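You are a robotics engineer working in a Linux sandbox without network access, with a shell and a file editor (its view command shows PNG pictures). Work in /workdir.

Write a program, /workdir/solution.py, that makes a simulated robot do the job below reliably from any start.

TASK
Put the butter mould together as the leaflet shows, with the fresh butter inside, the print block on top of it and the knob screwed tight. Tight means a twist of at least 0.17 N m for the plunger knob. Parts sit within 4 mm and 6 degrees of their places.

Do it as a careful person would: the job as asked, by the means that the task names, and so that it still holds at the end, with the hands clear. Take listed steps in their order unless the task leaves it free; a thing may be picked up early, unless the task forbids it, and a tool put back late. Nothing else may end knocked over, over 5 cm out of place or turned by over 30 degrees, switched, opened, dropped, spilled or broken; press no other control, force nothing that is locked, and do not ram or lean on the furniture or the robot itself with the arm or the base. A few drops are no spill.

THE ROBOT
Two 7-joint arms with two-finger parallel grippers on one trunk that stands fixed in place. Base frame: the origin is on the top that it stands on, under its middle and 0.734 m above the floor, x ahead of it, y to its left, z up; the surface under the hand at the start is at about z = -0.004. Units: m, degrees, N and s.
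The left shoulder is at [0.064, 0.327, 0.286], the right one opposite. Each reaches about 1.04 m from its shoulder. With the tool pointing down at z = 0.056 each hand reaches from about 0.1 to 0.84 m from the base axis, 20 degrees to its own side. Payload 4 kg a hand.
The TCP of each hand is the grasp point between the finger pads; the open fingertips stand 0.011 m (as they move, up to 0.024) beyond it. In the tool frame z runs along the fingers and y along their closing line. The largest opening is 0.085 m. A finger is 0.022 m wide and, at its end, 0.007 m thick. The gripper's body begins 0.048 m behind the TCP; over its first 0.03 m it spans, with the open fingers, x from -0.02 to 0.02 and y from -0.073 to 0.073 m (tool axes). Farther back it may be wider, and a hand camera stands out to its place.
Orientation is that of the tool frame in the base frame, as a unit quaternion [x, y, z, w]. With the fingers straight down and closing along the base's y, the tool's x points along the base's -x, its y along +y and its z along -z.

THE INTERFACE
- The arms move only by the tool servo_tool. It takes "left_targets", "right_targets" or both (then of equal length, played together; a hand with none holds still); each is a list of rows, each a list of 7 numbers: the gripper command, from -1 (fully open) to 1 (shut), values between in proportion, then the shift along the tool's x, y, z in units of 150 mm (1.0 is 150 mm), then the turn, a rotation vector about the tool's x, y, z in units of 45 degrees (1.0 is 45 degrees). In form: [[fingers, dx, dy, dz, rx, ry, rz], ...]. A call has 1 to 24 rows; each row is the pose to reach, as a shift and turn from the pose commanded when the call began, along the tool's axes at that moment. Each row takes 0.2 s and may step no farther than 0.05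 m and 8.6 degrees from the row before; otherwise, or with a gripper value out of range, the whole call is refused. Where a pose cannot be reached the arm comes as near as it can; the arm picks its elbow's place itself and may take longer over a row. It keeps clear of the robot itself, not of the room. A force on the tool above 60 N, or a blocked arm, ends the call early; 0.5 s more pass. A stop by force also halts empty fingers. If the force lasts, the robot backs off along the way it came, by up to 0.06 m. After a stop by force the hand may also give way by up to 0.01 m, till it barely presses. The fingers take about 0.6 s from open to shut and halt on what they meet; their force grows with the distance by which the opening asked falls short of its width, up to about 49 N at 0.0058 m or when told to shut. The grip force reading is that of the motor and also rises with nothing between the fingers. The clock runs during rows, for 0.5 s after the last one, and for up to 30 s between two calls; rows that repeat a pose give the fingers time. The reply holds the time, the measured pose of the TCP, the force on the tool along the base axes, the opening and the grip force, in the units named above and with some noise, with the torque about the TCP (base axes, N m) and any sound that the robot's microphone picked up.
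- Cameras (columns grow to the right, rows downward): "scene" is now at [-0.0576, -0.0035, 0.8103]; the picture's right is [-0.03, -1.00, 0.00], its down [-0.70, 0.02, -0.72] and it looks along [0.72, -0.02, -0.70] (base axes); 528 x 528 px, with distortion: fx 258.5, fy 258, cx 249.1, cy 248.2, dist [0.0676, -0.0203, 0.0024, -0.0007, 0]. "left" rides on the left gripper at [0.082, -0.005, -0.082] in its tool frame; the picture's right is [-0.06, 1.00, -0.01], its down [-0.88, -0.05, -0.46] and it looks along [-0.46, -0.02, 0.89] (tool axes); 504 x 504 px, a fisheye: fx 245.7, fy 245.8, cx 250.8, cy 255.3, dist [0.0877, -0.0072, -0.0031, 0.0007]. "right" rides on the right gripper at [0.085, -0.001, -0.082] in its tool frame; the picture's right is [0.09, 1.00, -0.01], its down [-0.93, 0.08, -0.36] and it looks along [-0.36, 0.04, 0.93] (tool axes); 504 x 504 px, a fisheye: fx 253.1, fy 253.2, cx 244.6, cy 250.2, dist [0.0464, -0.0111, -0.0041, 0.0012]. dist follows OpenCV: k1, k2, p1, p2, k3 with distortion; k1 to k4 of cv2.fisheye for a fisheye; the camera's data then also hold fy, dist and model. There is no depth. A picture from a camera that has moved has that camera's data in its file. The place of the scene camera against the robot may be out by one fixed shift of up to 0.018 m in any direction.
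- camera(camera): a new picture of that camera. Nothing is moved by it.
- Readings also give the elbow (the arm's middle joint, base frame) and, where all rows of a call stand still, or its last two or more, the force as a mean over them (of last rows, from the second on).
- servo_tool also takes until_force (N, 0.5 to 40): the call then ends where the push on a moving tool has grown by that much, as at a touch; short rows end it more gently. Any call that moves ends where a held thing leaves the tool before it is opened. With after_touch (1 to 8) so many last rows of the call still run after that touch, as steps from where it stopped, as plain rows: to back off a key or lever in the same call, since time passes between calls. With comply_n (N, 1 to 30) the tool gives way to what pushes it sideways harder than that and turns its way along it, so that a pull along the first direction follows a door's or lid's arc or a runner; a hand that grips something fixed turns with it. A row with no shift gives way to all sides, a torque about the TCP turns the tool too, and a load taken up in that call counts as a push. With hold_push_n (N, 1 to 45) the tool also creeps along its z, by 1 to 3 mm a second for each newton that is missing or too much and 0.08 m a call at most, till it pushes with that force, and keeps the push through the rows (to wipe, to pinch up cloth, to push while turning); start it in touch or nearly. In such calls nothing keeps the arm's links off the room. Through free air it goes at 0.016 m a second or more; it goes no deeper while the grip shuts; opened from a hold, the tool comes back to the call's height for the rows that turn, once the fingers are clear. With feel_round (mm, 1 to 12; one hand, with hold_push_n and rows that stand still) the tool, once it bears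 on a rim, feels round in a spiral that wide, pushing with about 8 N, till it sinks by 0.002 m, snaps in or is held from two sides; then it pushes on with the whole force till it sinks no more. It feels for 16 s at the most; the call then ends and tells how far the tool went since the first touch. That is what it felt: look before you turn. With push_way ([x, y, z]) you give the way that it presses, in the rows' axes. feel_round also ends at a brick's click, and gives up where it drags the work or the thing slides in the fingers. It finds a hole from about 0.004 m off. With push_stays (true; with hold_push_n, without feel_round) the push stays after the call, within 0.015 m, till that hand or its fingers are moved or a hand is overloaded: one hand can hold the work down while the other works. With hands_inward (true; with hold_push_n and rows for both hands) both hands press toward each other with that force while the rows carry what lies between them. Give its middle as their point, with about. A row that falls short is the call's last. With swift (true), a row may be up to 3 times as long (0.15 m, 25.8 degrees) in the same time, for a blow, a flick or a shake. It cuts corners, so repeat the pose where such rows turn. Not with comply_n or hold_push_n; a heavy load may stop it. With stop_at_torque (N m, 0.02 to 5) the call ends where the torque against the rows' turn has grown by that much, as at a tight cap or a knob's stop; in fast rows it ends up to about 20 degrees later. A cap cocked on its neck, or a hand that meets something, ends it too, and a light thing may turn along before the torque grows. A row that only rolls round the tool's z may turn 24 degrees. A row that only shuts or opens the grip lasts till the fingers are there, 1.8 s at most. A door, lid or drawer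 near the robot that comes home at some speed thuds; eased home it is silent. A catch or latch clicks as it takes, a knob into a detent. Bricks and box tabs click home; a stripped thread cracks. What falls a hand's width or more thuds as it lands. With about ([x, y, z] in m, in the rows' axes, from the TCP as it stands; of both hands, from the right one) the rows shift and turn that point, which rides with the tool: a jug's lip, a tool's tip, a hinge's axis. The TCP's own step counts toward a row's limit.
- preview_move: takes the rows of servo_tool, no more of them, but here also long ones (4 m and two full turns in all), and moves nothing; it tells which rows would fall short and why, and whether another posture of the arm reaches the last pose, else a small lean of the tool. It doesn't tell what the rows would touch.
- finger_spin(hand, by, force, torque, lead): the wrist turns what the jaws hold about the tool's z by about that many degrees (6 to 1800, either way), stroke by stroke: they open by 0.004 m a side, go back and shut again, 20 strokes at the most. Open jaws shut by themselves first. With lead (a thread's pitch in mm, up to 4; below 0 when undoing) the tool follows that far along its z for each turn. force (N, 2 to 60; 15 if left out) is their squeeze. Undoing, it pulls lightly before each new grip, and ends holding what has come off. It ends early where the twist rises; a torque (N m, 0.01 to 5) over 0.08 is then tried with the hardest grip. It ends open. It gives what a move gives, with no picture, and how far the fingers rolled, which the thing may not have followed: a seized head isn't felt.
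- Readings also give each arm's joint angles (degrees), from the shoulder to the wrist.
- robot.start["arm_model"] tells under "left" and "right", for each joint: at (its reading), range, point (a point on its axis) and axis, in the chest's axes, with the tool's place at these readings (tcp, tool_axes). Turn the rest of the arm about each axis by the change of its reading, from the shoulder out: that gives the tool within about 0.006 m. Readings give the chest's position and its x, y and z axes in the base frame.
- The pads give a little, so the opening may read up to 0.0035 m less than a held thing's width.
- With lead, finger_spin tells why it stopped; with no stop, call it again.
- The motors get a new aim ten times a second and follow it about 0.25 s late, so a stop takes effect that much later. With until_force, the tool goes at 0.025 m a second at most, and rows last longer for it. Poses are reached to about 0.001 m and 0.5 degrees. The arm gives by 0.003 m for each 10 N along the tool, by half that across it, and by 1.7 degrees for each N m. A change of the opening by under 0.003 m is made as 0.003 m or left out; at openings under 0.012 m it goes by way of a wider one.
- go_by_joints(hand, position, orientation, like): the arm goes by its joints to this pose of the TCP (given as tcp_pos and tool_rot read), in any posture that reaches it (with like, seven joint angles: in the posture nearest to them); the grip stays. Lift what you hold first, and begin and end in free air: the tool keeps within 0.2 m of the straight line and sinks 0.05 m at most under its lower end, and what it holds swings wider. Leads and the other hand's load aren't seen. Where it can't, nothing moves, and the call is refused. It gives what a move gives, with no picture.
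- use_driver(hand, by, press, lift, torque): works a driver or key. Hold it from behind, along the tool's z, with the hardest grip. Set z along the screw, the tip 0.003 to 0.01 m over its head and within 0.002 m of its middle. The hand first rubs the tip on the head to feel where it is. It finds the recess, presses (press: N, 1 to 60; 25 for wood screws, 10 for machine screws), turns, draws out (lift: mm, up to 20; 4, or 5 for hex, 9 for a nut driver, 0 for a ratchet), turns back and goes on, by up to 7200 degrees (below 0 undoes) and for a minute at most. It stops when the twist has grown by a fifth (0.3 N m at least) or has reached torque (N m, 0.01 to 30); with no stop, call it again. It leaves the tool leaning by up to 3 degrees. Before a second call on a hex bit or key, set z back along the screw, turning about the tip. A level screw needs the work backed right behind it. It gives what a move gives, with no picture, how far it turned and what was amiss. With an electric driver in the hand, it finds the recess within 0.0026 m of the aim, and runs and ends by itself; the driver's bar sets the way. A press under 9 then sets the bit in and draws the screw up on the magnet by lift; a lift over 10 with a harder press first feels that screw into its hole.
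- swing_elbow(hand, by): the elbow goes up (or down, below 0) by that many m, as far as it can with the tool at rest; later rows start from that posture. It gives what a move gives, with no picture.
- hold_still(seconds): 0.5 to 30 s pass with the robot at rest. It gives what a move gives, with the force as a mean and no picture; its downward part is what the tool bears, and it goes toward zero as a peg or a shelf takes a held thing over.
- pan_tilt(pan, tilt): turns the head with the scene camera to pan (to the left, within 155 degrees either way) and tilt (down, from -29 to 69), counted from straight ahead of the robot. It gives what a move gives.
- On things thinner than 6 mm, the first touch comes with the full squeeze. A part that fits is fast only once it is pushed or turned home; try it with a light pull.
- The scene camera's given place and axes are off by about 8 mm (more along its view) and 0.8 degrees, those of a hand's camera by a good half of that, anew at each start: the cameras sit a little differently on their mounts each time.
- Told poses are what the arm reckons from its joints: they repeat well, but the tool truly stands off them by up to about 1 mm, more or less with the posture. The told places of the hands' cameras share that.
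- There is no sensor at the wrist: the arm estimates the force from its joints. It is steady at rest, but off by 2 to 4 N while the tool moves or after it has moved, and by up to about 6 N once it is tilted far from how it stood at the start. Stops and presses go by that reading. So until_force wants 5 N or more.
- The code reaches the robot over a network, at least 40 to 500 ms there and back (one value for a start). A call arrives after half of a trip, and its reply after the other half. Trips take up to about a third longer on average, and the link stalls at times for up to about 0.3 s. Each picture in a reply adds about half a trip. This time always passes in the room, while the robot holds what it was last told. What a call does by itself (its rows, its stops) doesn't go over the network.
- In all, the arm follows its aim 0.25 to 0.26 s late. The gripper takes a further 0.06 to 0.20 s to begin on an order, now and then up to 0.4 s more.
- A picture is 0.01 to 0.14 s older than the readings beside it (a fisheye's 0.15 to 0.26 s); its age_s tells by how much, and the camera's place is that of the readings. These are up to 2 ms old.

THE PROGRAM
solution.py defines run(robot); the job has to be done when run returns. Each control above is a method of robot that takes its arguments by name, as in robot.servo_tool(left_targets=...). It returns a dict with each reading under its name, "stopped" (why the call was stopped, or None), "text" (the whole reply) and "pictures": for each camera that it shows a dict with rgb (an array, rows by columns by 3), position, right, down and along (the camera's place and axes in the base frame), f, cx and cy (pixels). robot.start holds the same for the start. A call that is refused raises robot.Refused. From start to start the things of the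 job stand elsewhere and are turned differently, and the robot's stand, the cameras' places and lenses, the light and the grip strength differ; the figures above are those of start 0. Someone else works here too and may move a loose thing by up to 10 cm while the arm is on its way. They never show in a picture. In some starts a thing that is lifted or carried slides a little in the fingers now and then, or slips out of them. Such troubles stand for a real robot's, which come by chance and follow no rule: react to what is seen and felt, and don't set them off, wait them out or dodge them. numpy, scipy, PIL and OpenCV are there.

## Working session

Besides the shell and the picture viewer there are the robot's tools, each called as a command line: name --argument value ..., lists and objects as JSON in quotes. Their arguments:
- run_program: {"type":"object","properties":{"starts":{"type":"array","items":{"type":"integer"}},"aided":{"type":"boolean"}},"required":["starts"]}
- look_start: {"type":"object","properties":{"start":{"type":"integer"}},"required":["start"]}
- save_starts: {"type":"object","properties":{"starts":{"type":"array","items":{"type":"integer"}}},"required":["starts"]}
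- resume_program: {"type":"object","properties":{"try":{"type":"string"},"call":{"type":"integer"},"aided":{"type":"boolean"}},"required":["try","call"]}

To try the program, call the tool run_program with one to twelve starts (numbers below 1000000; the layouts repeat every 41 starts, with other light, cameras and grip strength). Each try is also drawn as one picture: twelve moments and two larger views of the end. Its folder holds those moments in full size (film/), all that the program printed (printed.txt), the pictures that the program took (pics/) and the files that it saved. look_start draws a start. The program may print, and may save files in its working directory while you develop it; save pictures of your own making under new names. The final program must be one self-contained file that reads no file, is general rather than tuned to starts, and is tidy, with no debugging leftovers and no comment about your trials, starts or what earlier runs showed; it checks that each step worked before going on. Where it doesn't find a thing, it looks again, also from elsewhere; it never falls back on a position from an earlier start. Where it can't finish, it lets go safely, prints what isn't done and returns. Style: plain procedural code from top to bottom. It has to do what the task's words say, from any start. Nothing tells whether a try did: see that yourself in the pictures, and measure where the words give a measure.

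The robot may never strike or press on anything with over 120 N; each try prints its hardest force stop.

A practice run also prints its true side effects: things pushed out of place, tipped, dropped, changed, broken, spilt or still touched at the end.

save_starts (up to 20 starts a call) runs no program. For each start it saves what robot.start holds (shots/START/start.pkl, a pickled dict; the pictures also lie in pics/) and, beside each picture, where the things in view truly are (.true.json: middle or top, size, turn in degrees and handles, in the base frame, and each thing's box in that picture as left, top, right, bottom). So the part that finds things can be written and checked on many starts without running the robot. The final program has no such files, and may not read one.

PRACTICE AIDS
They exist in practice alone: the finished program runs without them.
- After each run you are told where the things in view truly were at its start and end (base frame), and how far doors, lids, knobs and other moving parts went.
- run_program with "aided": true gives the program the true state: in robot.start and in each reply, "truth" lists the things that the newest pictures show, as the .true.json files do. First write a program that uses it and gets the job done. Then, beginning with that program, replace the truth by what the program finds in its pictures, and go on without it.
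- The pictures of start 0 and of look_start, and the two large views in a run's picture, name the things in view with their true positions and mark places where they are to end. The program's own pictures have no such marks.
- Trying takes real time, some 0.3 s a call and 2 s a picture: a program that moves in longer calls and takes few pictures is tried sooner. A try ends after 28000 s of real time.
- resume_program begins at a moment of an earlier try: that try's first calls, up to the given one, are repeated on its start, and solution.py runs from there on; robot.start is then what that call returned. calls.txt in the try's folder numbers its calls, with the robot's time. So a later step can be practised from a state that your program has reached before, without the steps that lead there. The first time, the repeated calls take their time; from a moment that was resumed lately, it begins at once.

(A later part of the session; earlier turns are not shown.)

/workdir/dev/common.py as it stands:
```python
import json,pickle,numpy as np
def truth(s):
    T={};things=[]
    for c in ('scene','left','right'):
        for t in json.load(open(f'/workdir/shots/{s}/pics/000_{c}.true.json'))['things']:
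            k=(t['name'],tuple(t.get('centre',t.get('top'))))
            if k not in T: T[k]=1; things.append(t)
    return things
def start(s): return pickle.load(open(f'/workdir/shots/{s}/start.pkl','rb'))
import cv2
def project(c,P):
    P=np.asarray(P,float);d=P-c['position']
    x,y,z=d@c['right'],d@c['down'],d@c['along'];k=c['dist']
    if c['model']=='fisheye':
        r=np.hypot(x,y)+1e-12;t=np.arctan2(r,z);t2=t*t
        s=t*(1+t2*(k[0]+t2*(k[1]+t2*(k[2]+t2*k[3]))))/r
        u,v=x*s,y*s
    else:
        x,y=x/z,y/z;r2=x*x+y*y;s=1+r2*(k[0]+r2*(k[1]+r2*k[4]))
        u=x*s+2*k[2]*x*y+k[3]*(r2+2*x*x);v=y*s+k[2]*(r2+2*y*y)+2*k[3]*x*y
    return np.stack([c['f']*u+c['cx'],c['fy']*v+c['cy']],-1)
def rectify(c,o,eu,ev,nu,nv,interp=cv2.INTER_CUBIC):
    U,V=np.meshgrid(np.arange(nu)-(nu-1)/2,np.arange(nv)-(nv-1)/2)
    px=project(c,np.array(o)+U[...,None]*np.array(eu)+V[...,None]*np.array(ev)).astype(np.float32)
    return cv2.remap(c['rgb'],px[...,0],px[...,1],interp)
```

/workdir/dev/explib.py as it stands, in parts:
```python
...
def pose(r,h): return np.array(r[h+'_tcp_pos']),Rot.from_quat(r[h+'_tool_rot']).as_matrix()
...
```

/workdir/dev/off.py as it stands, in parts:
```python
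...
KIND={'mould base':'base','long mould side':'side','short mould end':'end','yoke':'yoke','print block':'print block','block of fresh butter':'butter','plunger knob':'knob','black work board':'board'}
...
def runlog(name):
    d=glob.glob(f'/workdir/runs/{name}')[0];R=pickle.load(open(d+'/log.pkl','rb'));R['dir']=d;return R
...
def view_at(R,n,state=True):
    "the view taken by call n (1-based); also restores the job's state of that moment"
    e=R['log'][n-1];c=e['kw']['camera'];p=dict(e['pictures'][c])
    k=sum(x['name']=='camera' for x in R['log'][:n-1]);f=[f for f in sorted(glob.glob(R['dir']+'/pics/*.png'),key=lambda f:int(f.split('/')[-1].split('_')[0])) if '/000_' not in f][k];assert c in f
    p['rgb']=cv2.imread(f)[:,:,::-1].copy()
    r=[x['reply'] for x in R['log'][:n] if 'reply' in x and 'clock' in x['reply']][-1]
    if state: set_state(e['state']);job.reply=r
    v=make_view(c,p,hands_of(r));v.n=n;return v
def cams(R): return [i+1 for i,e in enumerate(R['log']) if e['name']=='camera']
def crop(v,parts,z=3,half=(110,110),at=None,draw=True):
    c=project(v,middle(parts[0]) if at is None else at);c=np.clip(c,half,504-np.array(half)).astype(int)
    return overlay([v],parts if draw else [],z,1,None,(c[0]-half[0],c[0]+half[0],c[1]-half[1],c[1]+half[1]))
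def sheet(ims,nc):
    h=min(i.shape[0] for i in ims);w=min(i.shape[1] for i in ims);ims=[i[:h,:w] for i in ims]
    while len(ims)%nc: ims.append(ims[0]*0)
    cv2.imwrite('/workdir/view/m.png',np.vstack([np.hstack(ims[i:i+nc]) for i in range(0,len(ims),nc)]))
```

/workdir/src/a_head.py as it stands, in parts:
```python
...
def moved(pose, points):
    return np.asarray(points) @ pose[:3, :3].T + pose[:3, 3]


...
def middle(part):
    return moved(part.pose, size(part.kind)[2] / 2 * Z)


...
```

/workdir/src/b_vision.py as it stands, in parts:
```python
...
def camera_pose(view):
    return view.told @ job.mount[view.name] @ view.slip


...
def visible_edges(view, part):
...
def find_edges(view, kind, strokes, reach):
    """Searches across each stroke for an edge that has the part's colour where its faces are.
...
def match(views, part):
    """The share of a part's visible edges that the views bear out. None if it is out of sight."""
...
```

View /workdir/view/m.png

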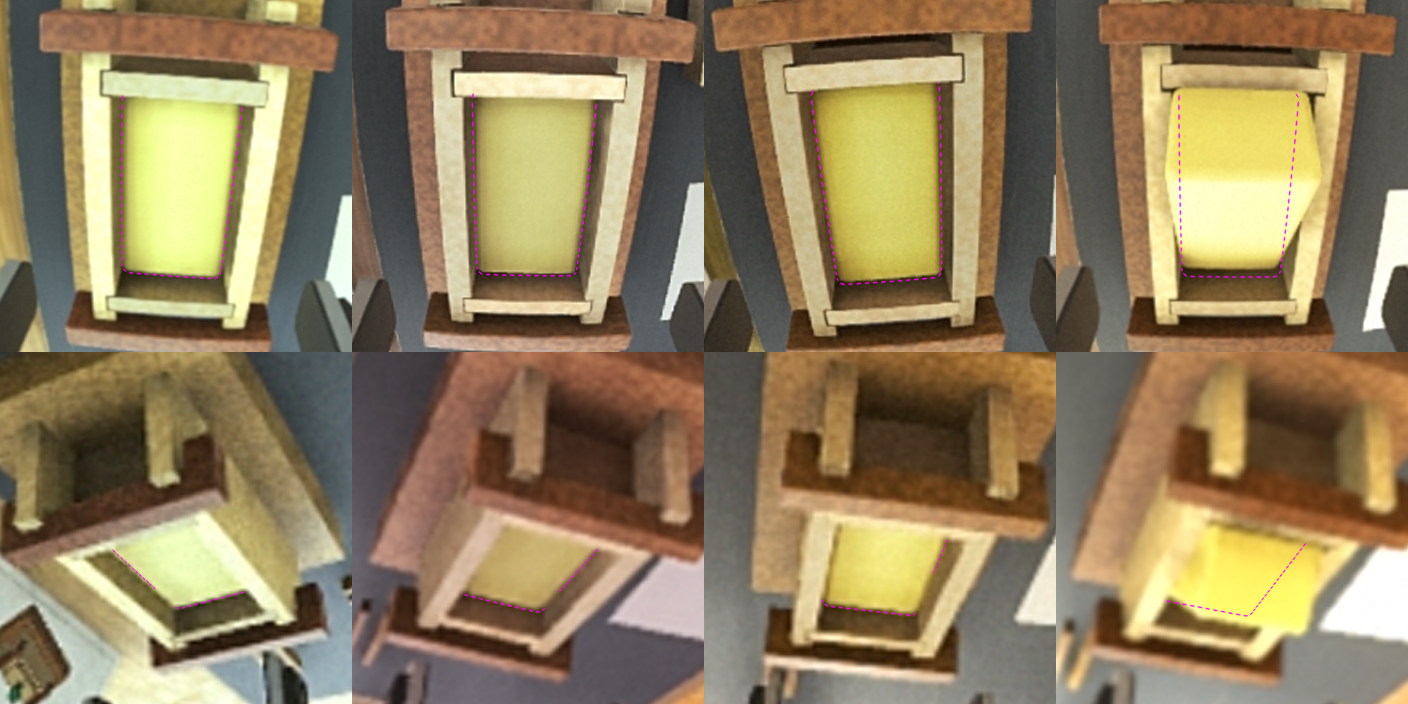

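```bash
cd /workdir && grep -v "camera \[" runs/011_start10/log.txt | grep -A26 -m1 "pick butter" | grep -v -E "guides|track base" | cut -c1-190;  grep -v "camera \[" runs/011_start10/log.txt | grep -B4 "grip butter" | tail -5| cut -c1-190
```

```text
    pick butter right cost 0.71 [342.9, -304.6, 24.1] d[-0.0, 0.0, 45.0] r[0.0, 180.0, 0.0] 0.07222
322 t647.4 go_by r  p[343.4, -304.5, 189.9] F[0.9, -0.5, 0.1] w85.1 g0.1 q[2, 6, -3, 124, 0, 49, 33]
    track butter *0.75 d[-0.4, -0.1, 0.0] r[0.0, -0.0, -0.4] | 0.75 
325 t650.7 servo r  p[343.3, -304.7, 89.8] F[-0.3, -1.2, 0.1] w85.1 g0.0
    track butter *0.83 d[0.2, 0.3, 0.0] r[-0.0, 0.0, 0.2] | 0.83 
328 t653.9 servo r  p[342.7, -304.7, 80.5] F[0.1, -1.0, 0.5] w72.0 g0.0
329 t656.3 servo r {'until_force': 8} p[342.7, -304.6, 49.7] F[0.0, -0.8, 0.5] w72.0 g0.1
330 t657.6 servo r  p[343.0, -304.6, 49.8] F[0.1, -0.7, 0.5] w51.8 g0.1
331 t658.9 servo r  p[343.1, -304.6, 50.0] F[0.4, -0.8, 0.6] w45.1 g8.5
    grip butter 48.2 45.1 8.5
332 t660.2 servo r  p[342.8, -304.9, 70.3] F[0.3, -1.0, -1.1] w45.1 g8.8
333 t662.2 servo r  p[342.6, -304.6, 191.0] F[1.9, -0.6, -2.1] w45.1 g8.6
334 t665.1 go_by r  p[439.3, 22.7, 190.7] F[0.9, -0.4, -1.2] w45.1 g9.0 q[42, 34, -2, 82, 1, 64, -1]
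    track butter *0.74 d[2.2, 0.2, -3.4] r[-0.0, -0.6, -0.1] | 0.74  | 0.74 
338 t668.9 servo r  p[440.6, 24.8, 140.4] F[1.0, 0.8, -0.6] w45.1 g8.4
    track butter *0.86 d[0.4, 0.3, -1.0] r[0.0, 0.0, -0.0] | 0.75  | 0.85 
342 t672.4 servo r  p[440.2, 24.6, 136.4] F[1.4, 0.6, -0.6] w45.1 g8.6
343 t676.3 servo r {'until_force': 8} p[439.6, 23.9, 107.7] F[0.0, -0.8, 0.8] w45.1 g8.6
    lowered butter stop 24 short 25.1 d[0.6, -0.0, 25.1] r[-0.1, 0.4, -0.2]
344 t677.9 servo r  p[440.4, 24.5, 106.4] F[0.7, 0.0, -0.4] w54.1 g0.2
345 t679.7 servo r  p[439.9, 24.4, 146.7] F[0.0, 0.3, -0.8] w54.1 g0.0
346 t681.0 servo r  p[440.4, 24.7, 146.6] F[0.4, 0.1, -0.1] w84.8 g0.0
371 t737.0 servo r  p[431.6, 16.9, 136.9] F[0.9, -0.4, 0.5] w73.0 g0.1
372 t739.4 servo r {'until_force': 8} p[431.8, 16.5, 107.1] F[1.2, -0.5, 0.2] w73.0 g0.1
373 t740.8 servo r  p[431.7, 16.5, 107.1] F[1.2, -0.5, 0.3] w51.8 g0.0
374 t741.9 servo r  p[431.7, 16.5, 107.2] F[1.1, -0.5, 0.7] w46.4 g3.9
    grip butter 48.2 46.4 3.9
```

```bash
cd /workdir && cat > dev/support.py <<'EOF'
"support.py KIND RUNS: outline residual (mm, outward +) by normal direction, for resting views"
from off import *
kind=sys.argv[1];rows=[]
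for d in sorted(glob.glob('/workdir/runs/'+sys.argv[2])):
    R=runlog(d.split('/')[-1]);L=open(d+'/log.txt').read().split('\n')
    I=[k for k,l in enumerate(L) if 'pick '+kind in l]
    if not I: continue
    ns=[int(l.split()[0]) for l in L[I[0]:I[0]+8] if ' camera ' in l]
    V=[view_at(R,n) for n in ns];p=[p for p in job.loose if p.kind==kind][0]
    fit(V,[p],[RESTING],(3,2,2))
    if match(V[1:],p)<.4: continue
    for v in V:
        S=visible_edges(v,p);nrm,miss,con,col=find_edges(v,kind,S,3);eye=camera_pose(v)[:3,3]
        for s,n2,m,c in zip(S,nrm,miss,con):
            if c<.15: continue
            q=s[:2].mean(0);n=np.cross(s[1]-s[0],q-eye);n/=norm(n)
            if n@(s[2]-q)>0:n=-n
            k=(project(v,q+n*1e-4)-project(v,q))@n2/1e-4
            rows.append((*(p.pose[:3,:3].T@n),m/k*1000,norm(q-eye),*moved(inv(p.pose),q)*1000))
A=np.array(rows)
for name,sel in (('ends',np.abs(A[:,1])<.15),('flanks',np.abs(A[:,0])<.15),('other',(np.abs(A[:,0])>.15)&(np.abs(A[:,1])>.15))):
    for near in (0,1):
        B=A[sel&((A[:,4]<.19)==near)];el=np.degrees(np.arcsin(B[:,2]))
        print(name,'near' if near else 'far',[(a,int(m.sum()),round(float(np.median(B[m,3])),2)) for a in range(-60,70,10) for m in [(el>=a-5)&(el<a+5)] if m.sum()>5])
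EOF
cd dev; python3 support.py butter '011_*'; python3 support.py knob '011_*'; python3 -c "
from common import *
for s in (0,10):
    print([(t['name'],t['size']) for t in truth(s) if 'butter' in t['name'] or 'base' in t['name'] or 'knob' in t['name']])"
```

```text
ends far [(-10, 55, 0.09), (30, 63, 0.09)]
ends near [(-10, 56, 0.05), (40, 28, -0.05), (50, 31, -0.02)]
flanks far [(0, 44, 0.07), (10, 185, 0.23)]
flanks near [(10, 216, 0.11), (20, 25, 0.03)]
other far [(0, 13, -0.12), (20, 9, -0.17)]
other near [(0, 94, -0.03), (30, 6, -0.16)]
ends far []
ends near []
flanks far [(0, 6, -0.15), (10, 6, -0.02)]
flanks near [(0, 9, -0.03)]
other far [(-10, 30, -0.08), (0, 26, -0.02), (10, 23, -0.03), (20, 24, 0.0)]
other near [(-20, 16, -0.08), (-10, 17, 0.04), (0, 26, 0.03), (10, 11, -0.04), (20, 16, -0.02), (30, 18, 0.0), (40, 6, -0.05)]
[('mould base', [0.219, 0.129, 0.03]), ('block of fresh butter', [0.095, 0.051, 0.04]), ('plunger knob', [0.034, 0.034, 0.037]), ('butter mould leaflet', [0.42, 0.193, 0.265])]
[('mould base', [0.208, 0.123, 0.028]), ('block of fresh butter', [0.091, 0.048, 0.038]), ('plunger knob', [0.032, 0.032, 0.035]), ('butter mould leaflet', [0.42, 0.193, 0.265])]
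```

```bash
cd /workdir && cat > dev/t.py <<'EOF'
from off import *
ims=[]
for s in (4,10):
    R=runlog(f'011_start{s}');L=open(R['dir']+'/log.txt').read().split('\n');i=[k for k,l in enumerate(L) if 'grip butter' in l][0]
    for n in [int(l.split()[0]) for l in L[i:i+8] if ' camera ' in l]:
        v=view_at(R,n);p=[p for p in job.loose if p.kind=='butter'][0]
        near=norm(v.told[:3,3]-middle(p))<.25
        ims.append((not near,crop(v,[p],z=2.2 if near else 5.5,half=(125,125) if near else (50,50))))
sheet([i for n,i in ims if not n]+[i for n,i in ims if n],2)
EOF
cd dev; python3 t.py
```

```text
(no output)
```

View /workdir/view/m.png

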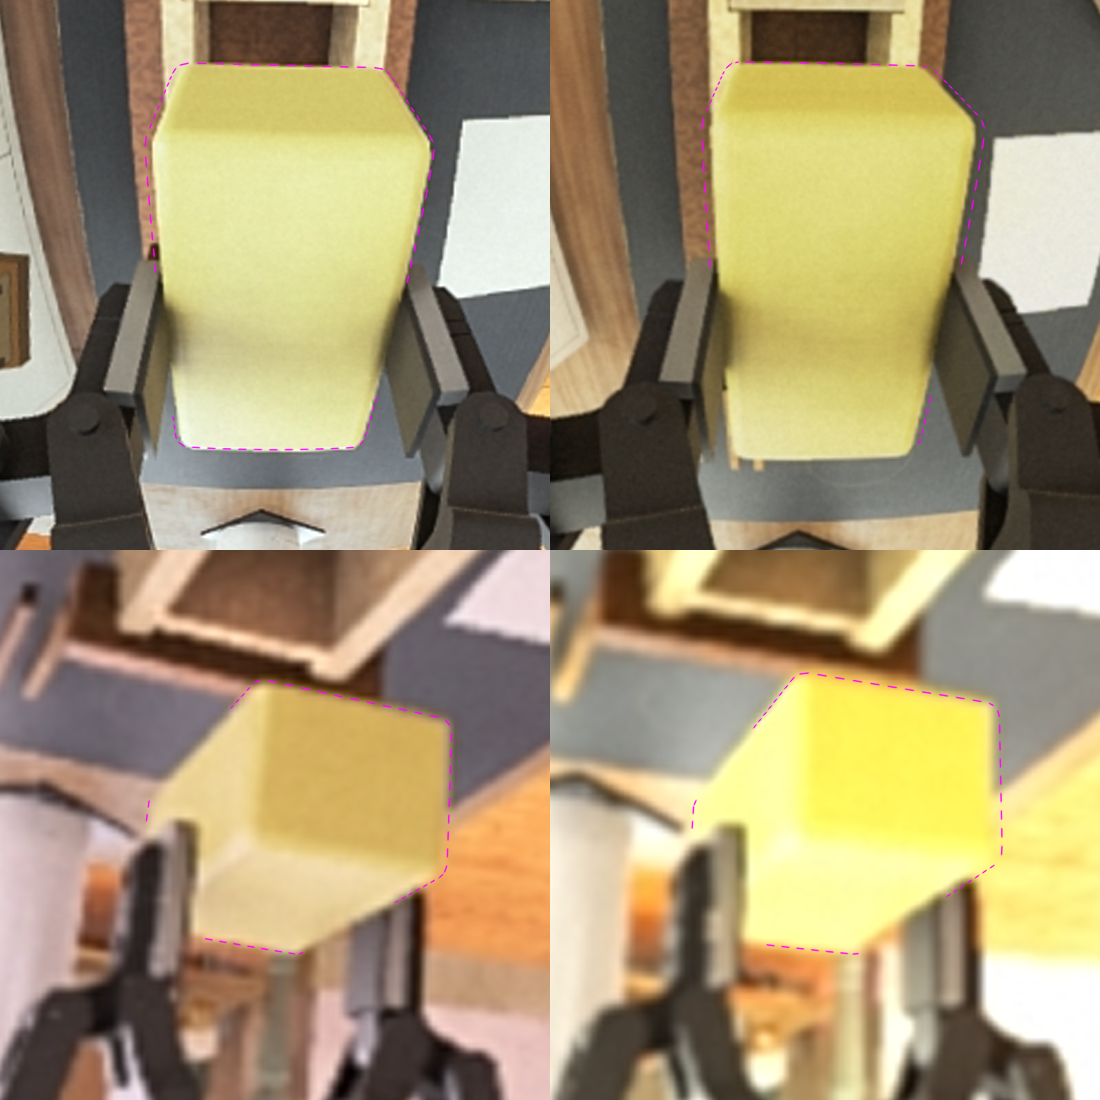

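```bash
cd /workdir
cat > dev/t.py <<'EOF'
from off import *
R=runlog('011_start12');C=[c for c in cams(R) if 139<c<152]
V=[view_at(R,n) for n in C]
print([t for t in R['log'][C[-1]-1]['reply']['truth'] if 'end' in t['name']])
sheet([crop(v,[job.base],z=5,half=(50,50),at=np.array([.54,-.168,.013]),draw=False) for v in V],2)
errs=[]
for d in glob.glob('/workdir/runs/011_*'):
    R=runlog(d.split('/')[-1]);prev={}
    for e in R['log']:
        for h in HANDS:
            if h+'_targets' in e['kw'] and 'reply' in e:
                a=(1-e['kw'][h+'_targets'][-1][0])*42.5
                if 14<a<prev.get(h,0)-2 and e['reply'][h+'_finger_force']<.5: errs.append(e['reply'][h+'_gripper_width']*1000-a)
                prev[h]=a
print(len(errs),np.percentile(errs,[0,2,10,25,50,75,90,98,100]))
EOF
cd dev; python3 t.py; grep -E "identify.*end|sits" ../runs/011_start12/log.txt | tail -5 | cut -c1-250
```

```text
[{'name': 'short mould end', 'centre': [0.54, -0.168, 0.013], 'size': [0.009, 0.06, 0.052], 'yaw': -83.0, 'tilt': 90, 'foot_top_z': [0.009, 0.018]}, {'name': 'short mould end', 'centre': [0.529, 0.159, 0.035], 'size': [0.009, 0.06, 0.052], 'yaw': -86.0, 'tilt': 0, 'foot_top_z': [0.009, 0.061]}]
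124 [-0.57 -0.52 -0.34 -0.19  0.06  0.28  0.48  0.66  0.78]
    identify 0.01164 [('end', (0.45), [321.0, 27.5, 23.2])]
    identify 0 [('end', (0.71), [540.3, -167.6, 13.1])]
    sits ('end', -55, 0, 30, 90) [58.3, -76.5, -50.4] d[53.4, -53.8, -23.5] r[91.6, -0.2, 0.1]
    sits ('end', 55, 0, 30, 90) [65.0, -183.0, -50.4] d[53.3, -160.5, -23.5] r[91.6, -0.2, 0.1]
    sits ('end', -55, 0, 30, 90) [-0.1, 0.1, -0.4] d[-0.1, -0.2, -0.4] r[-0.1, 0.5, -0.2]
```

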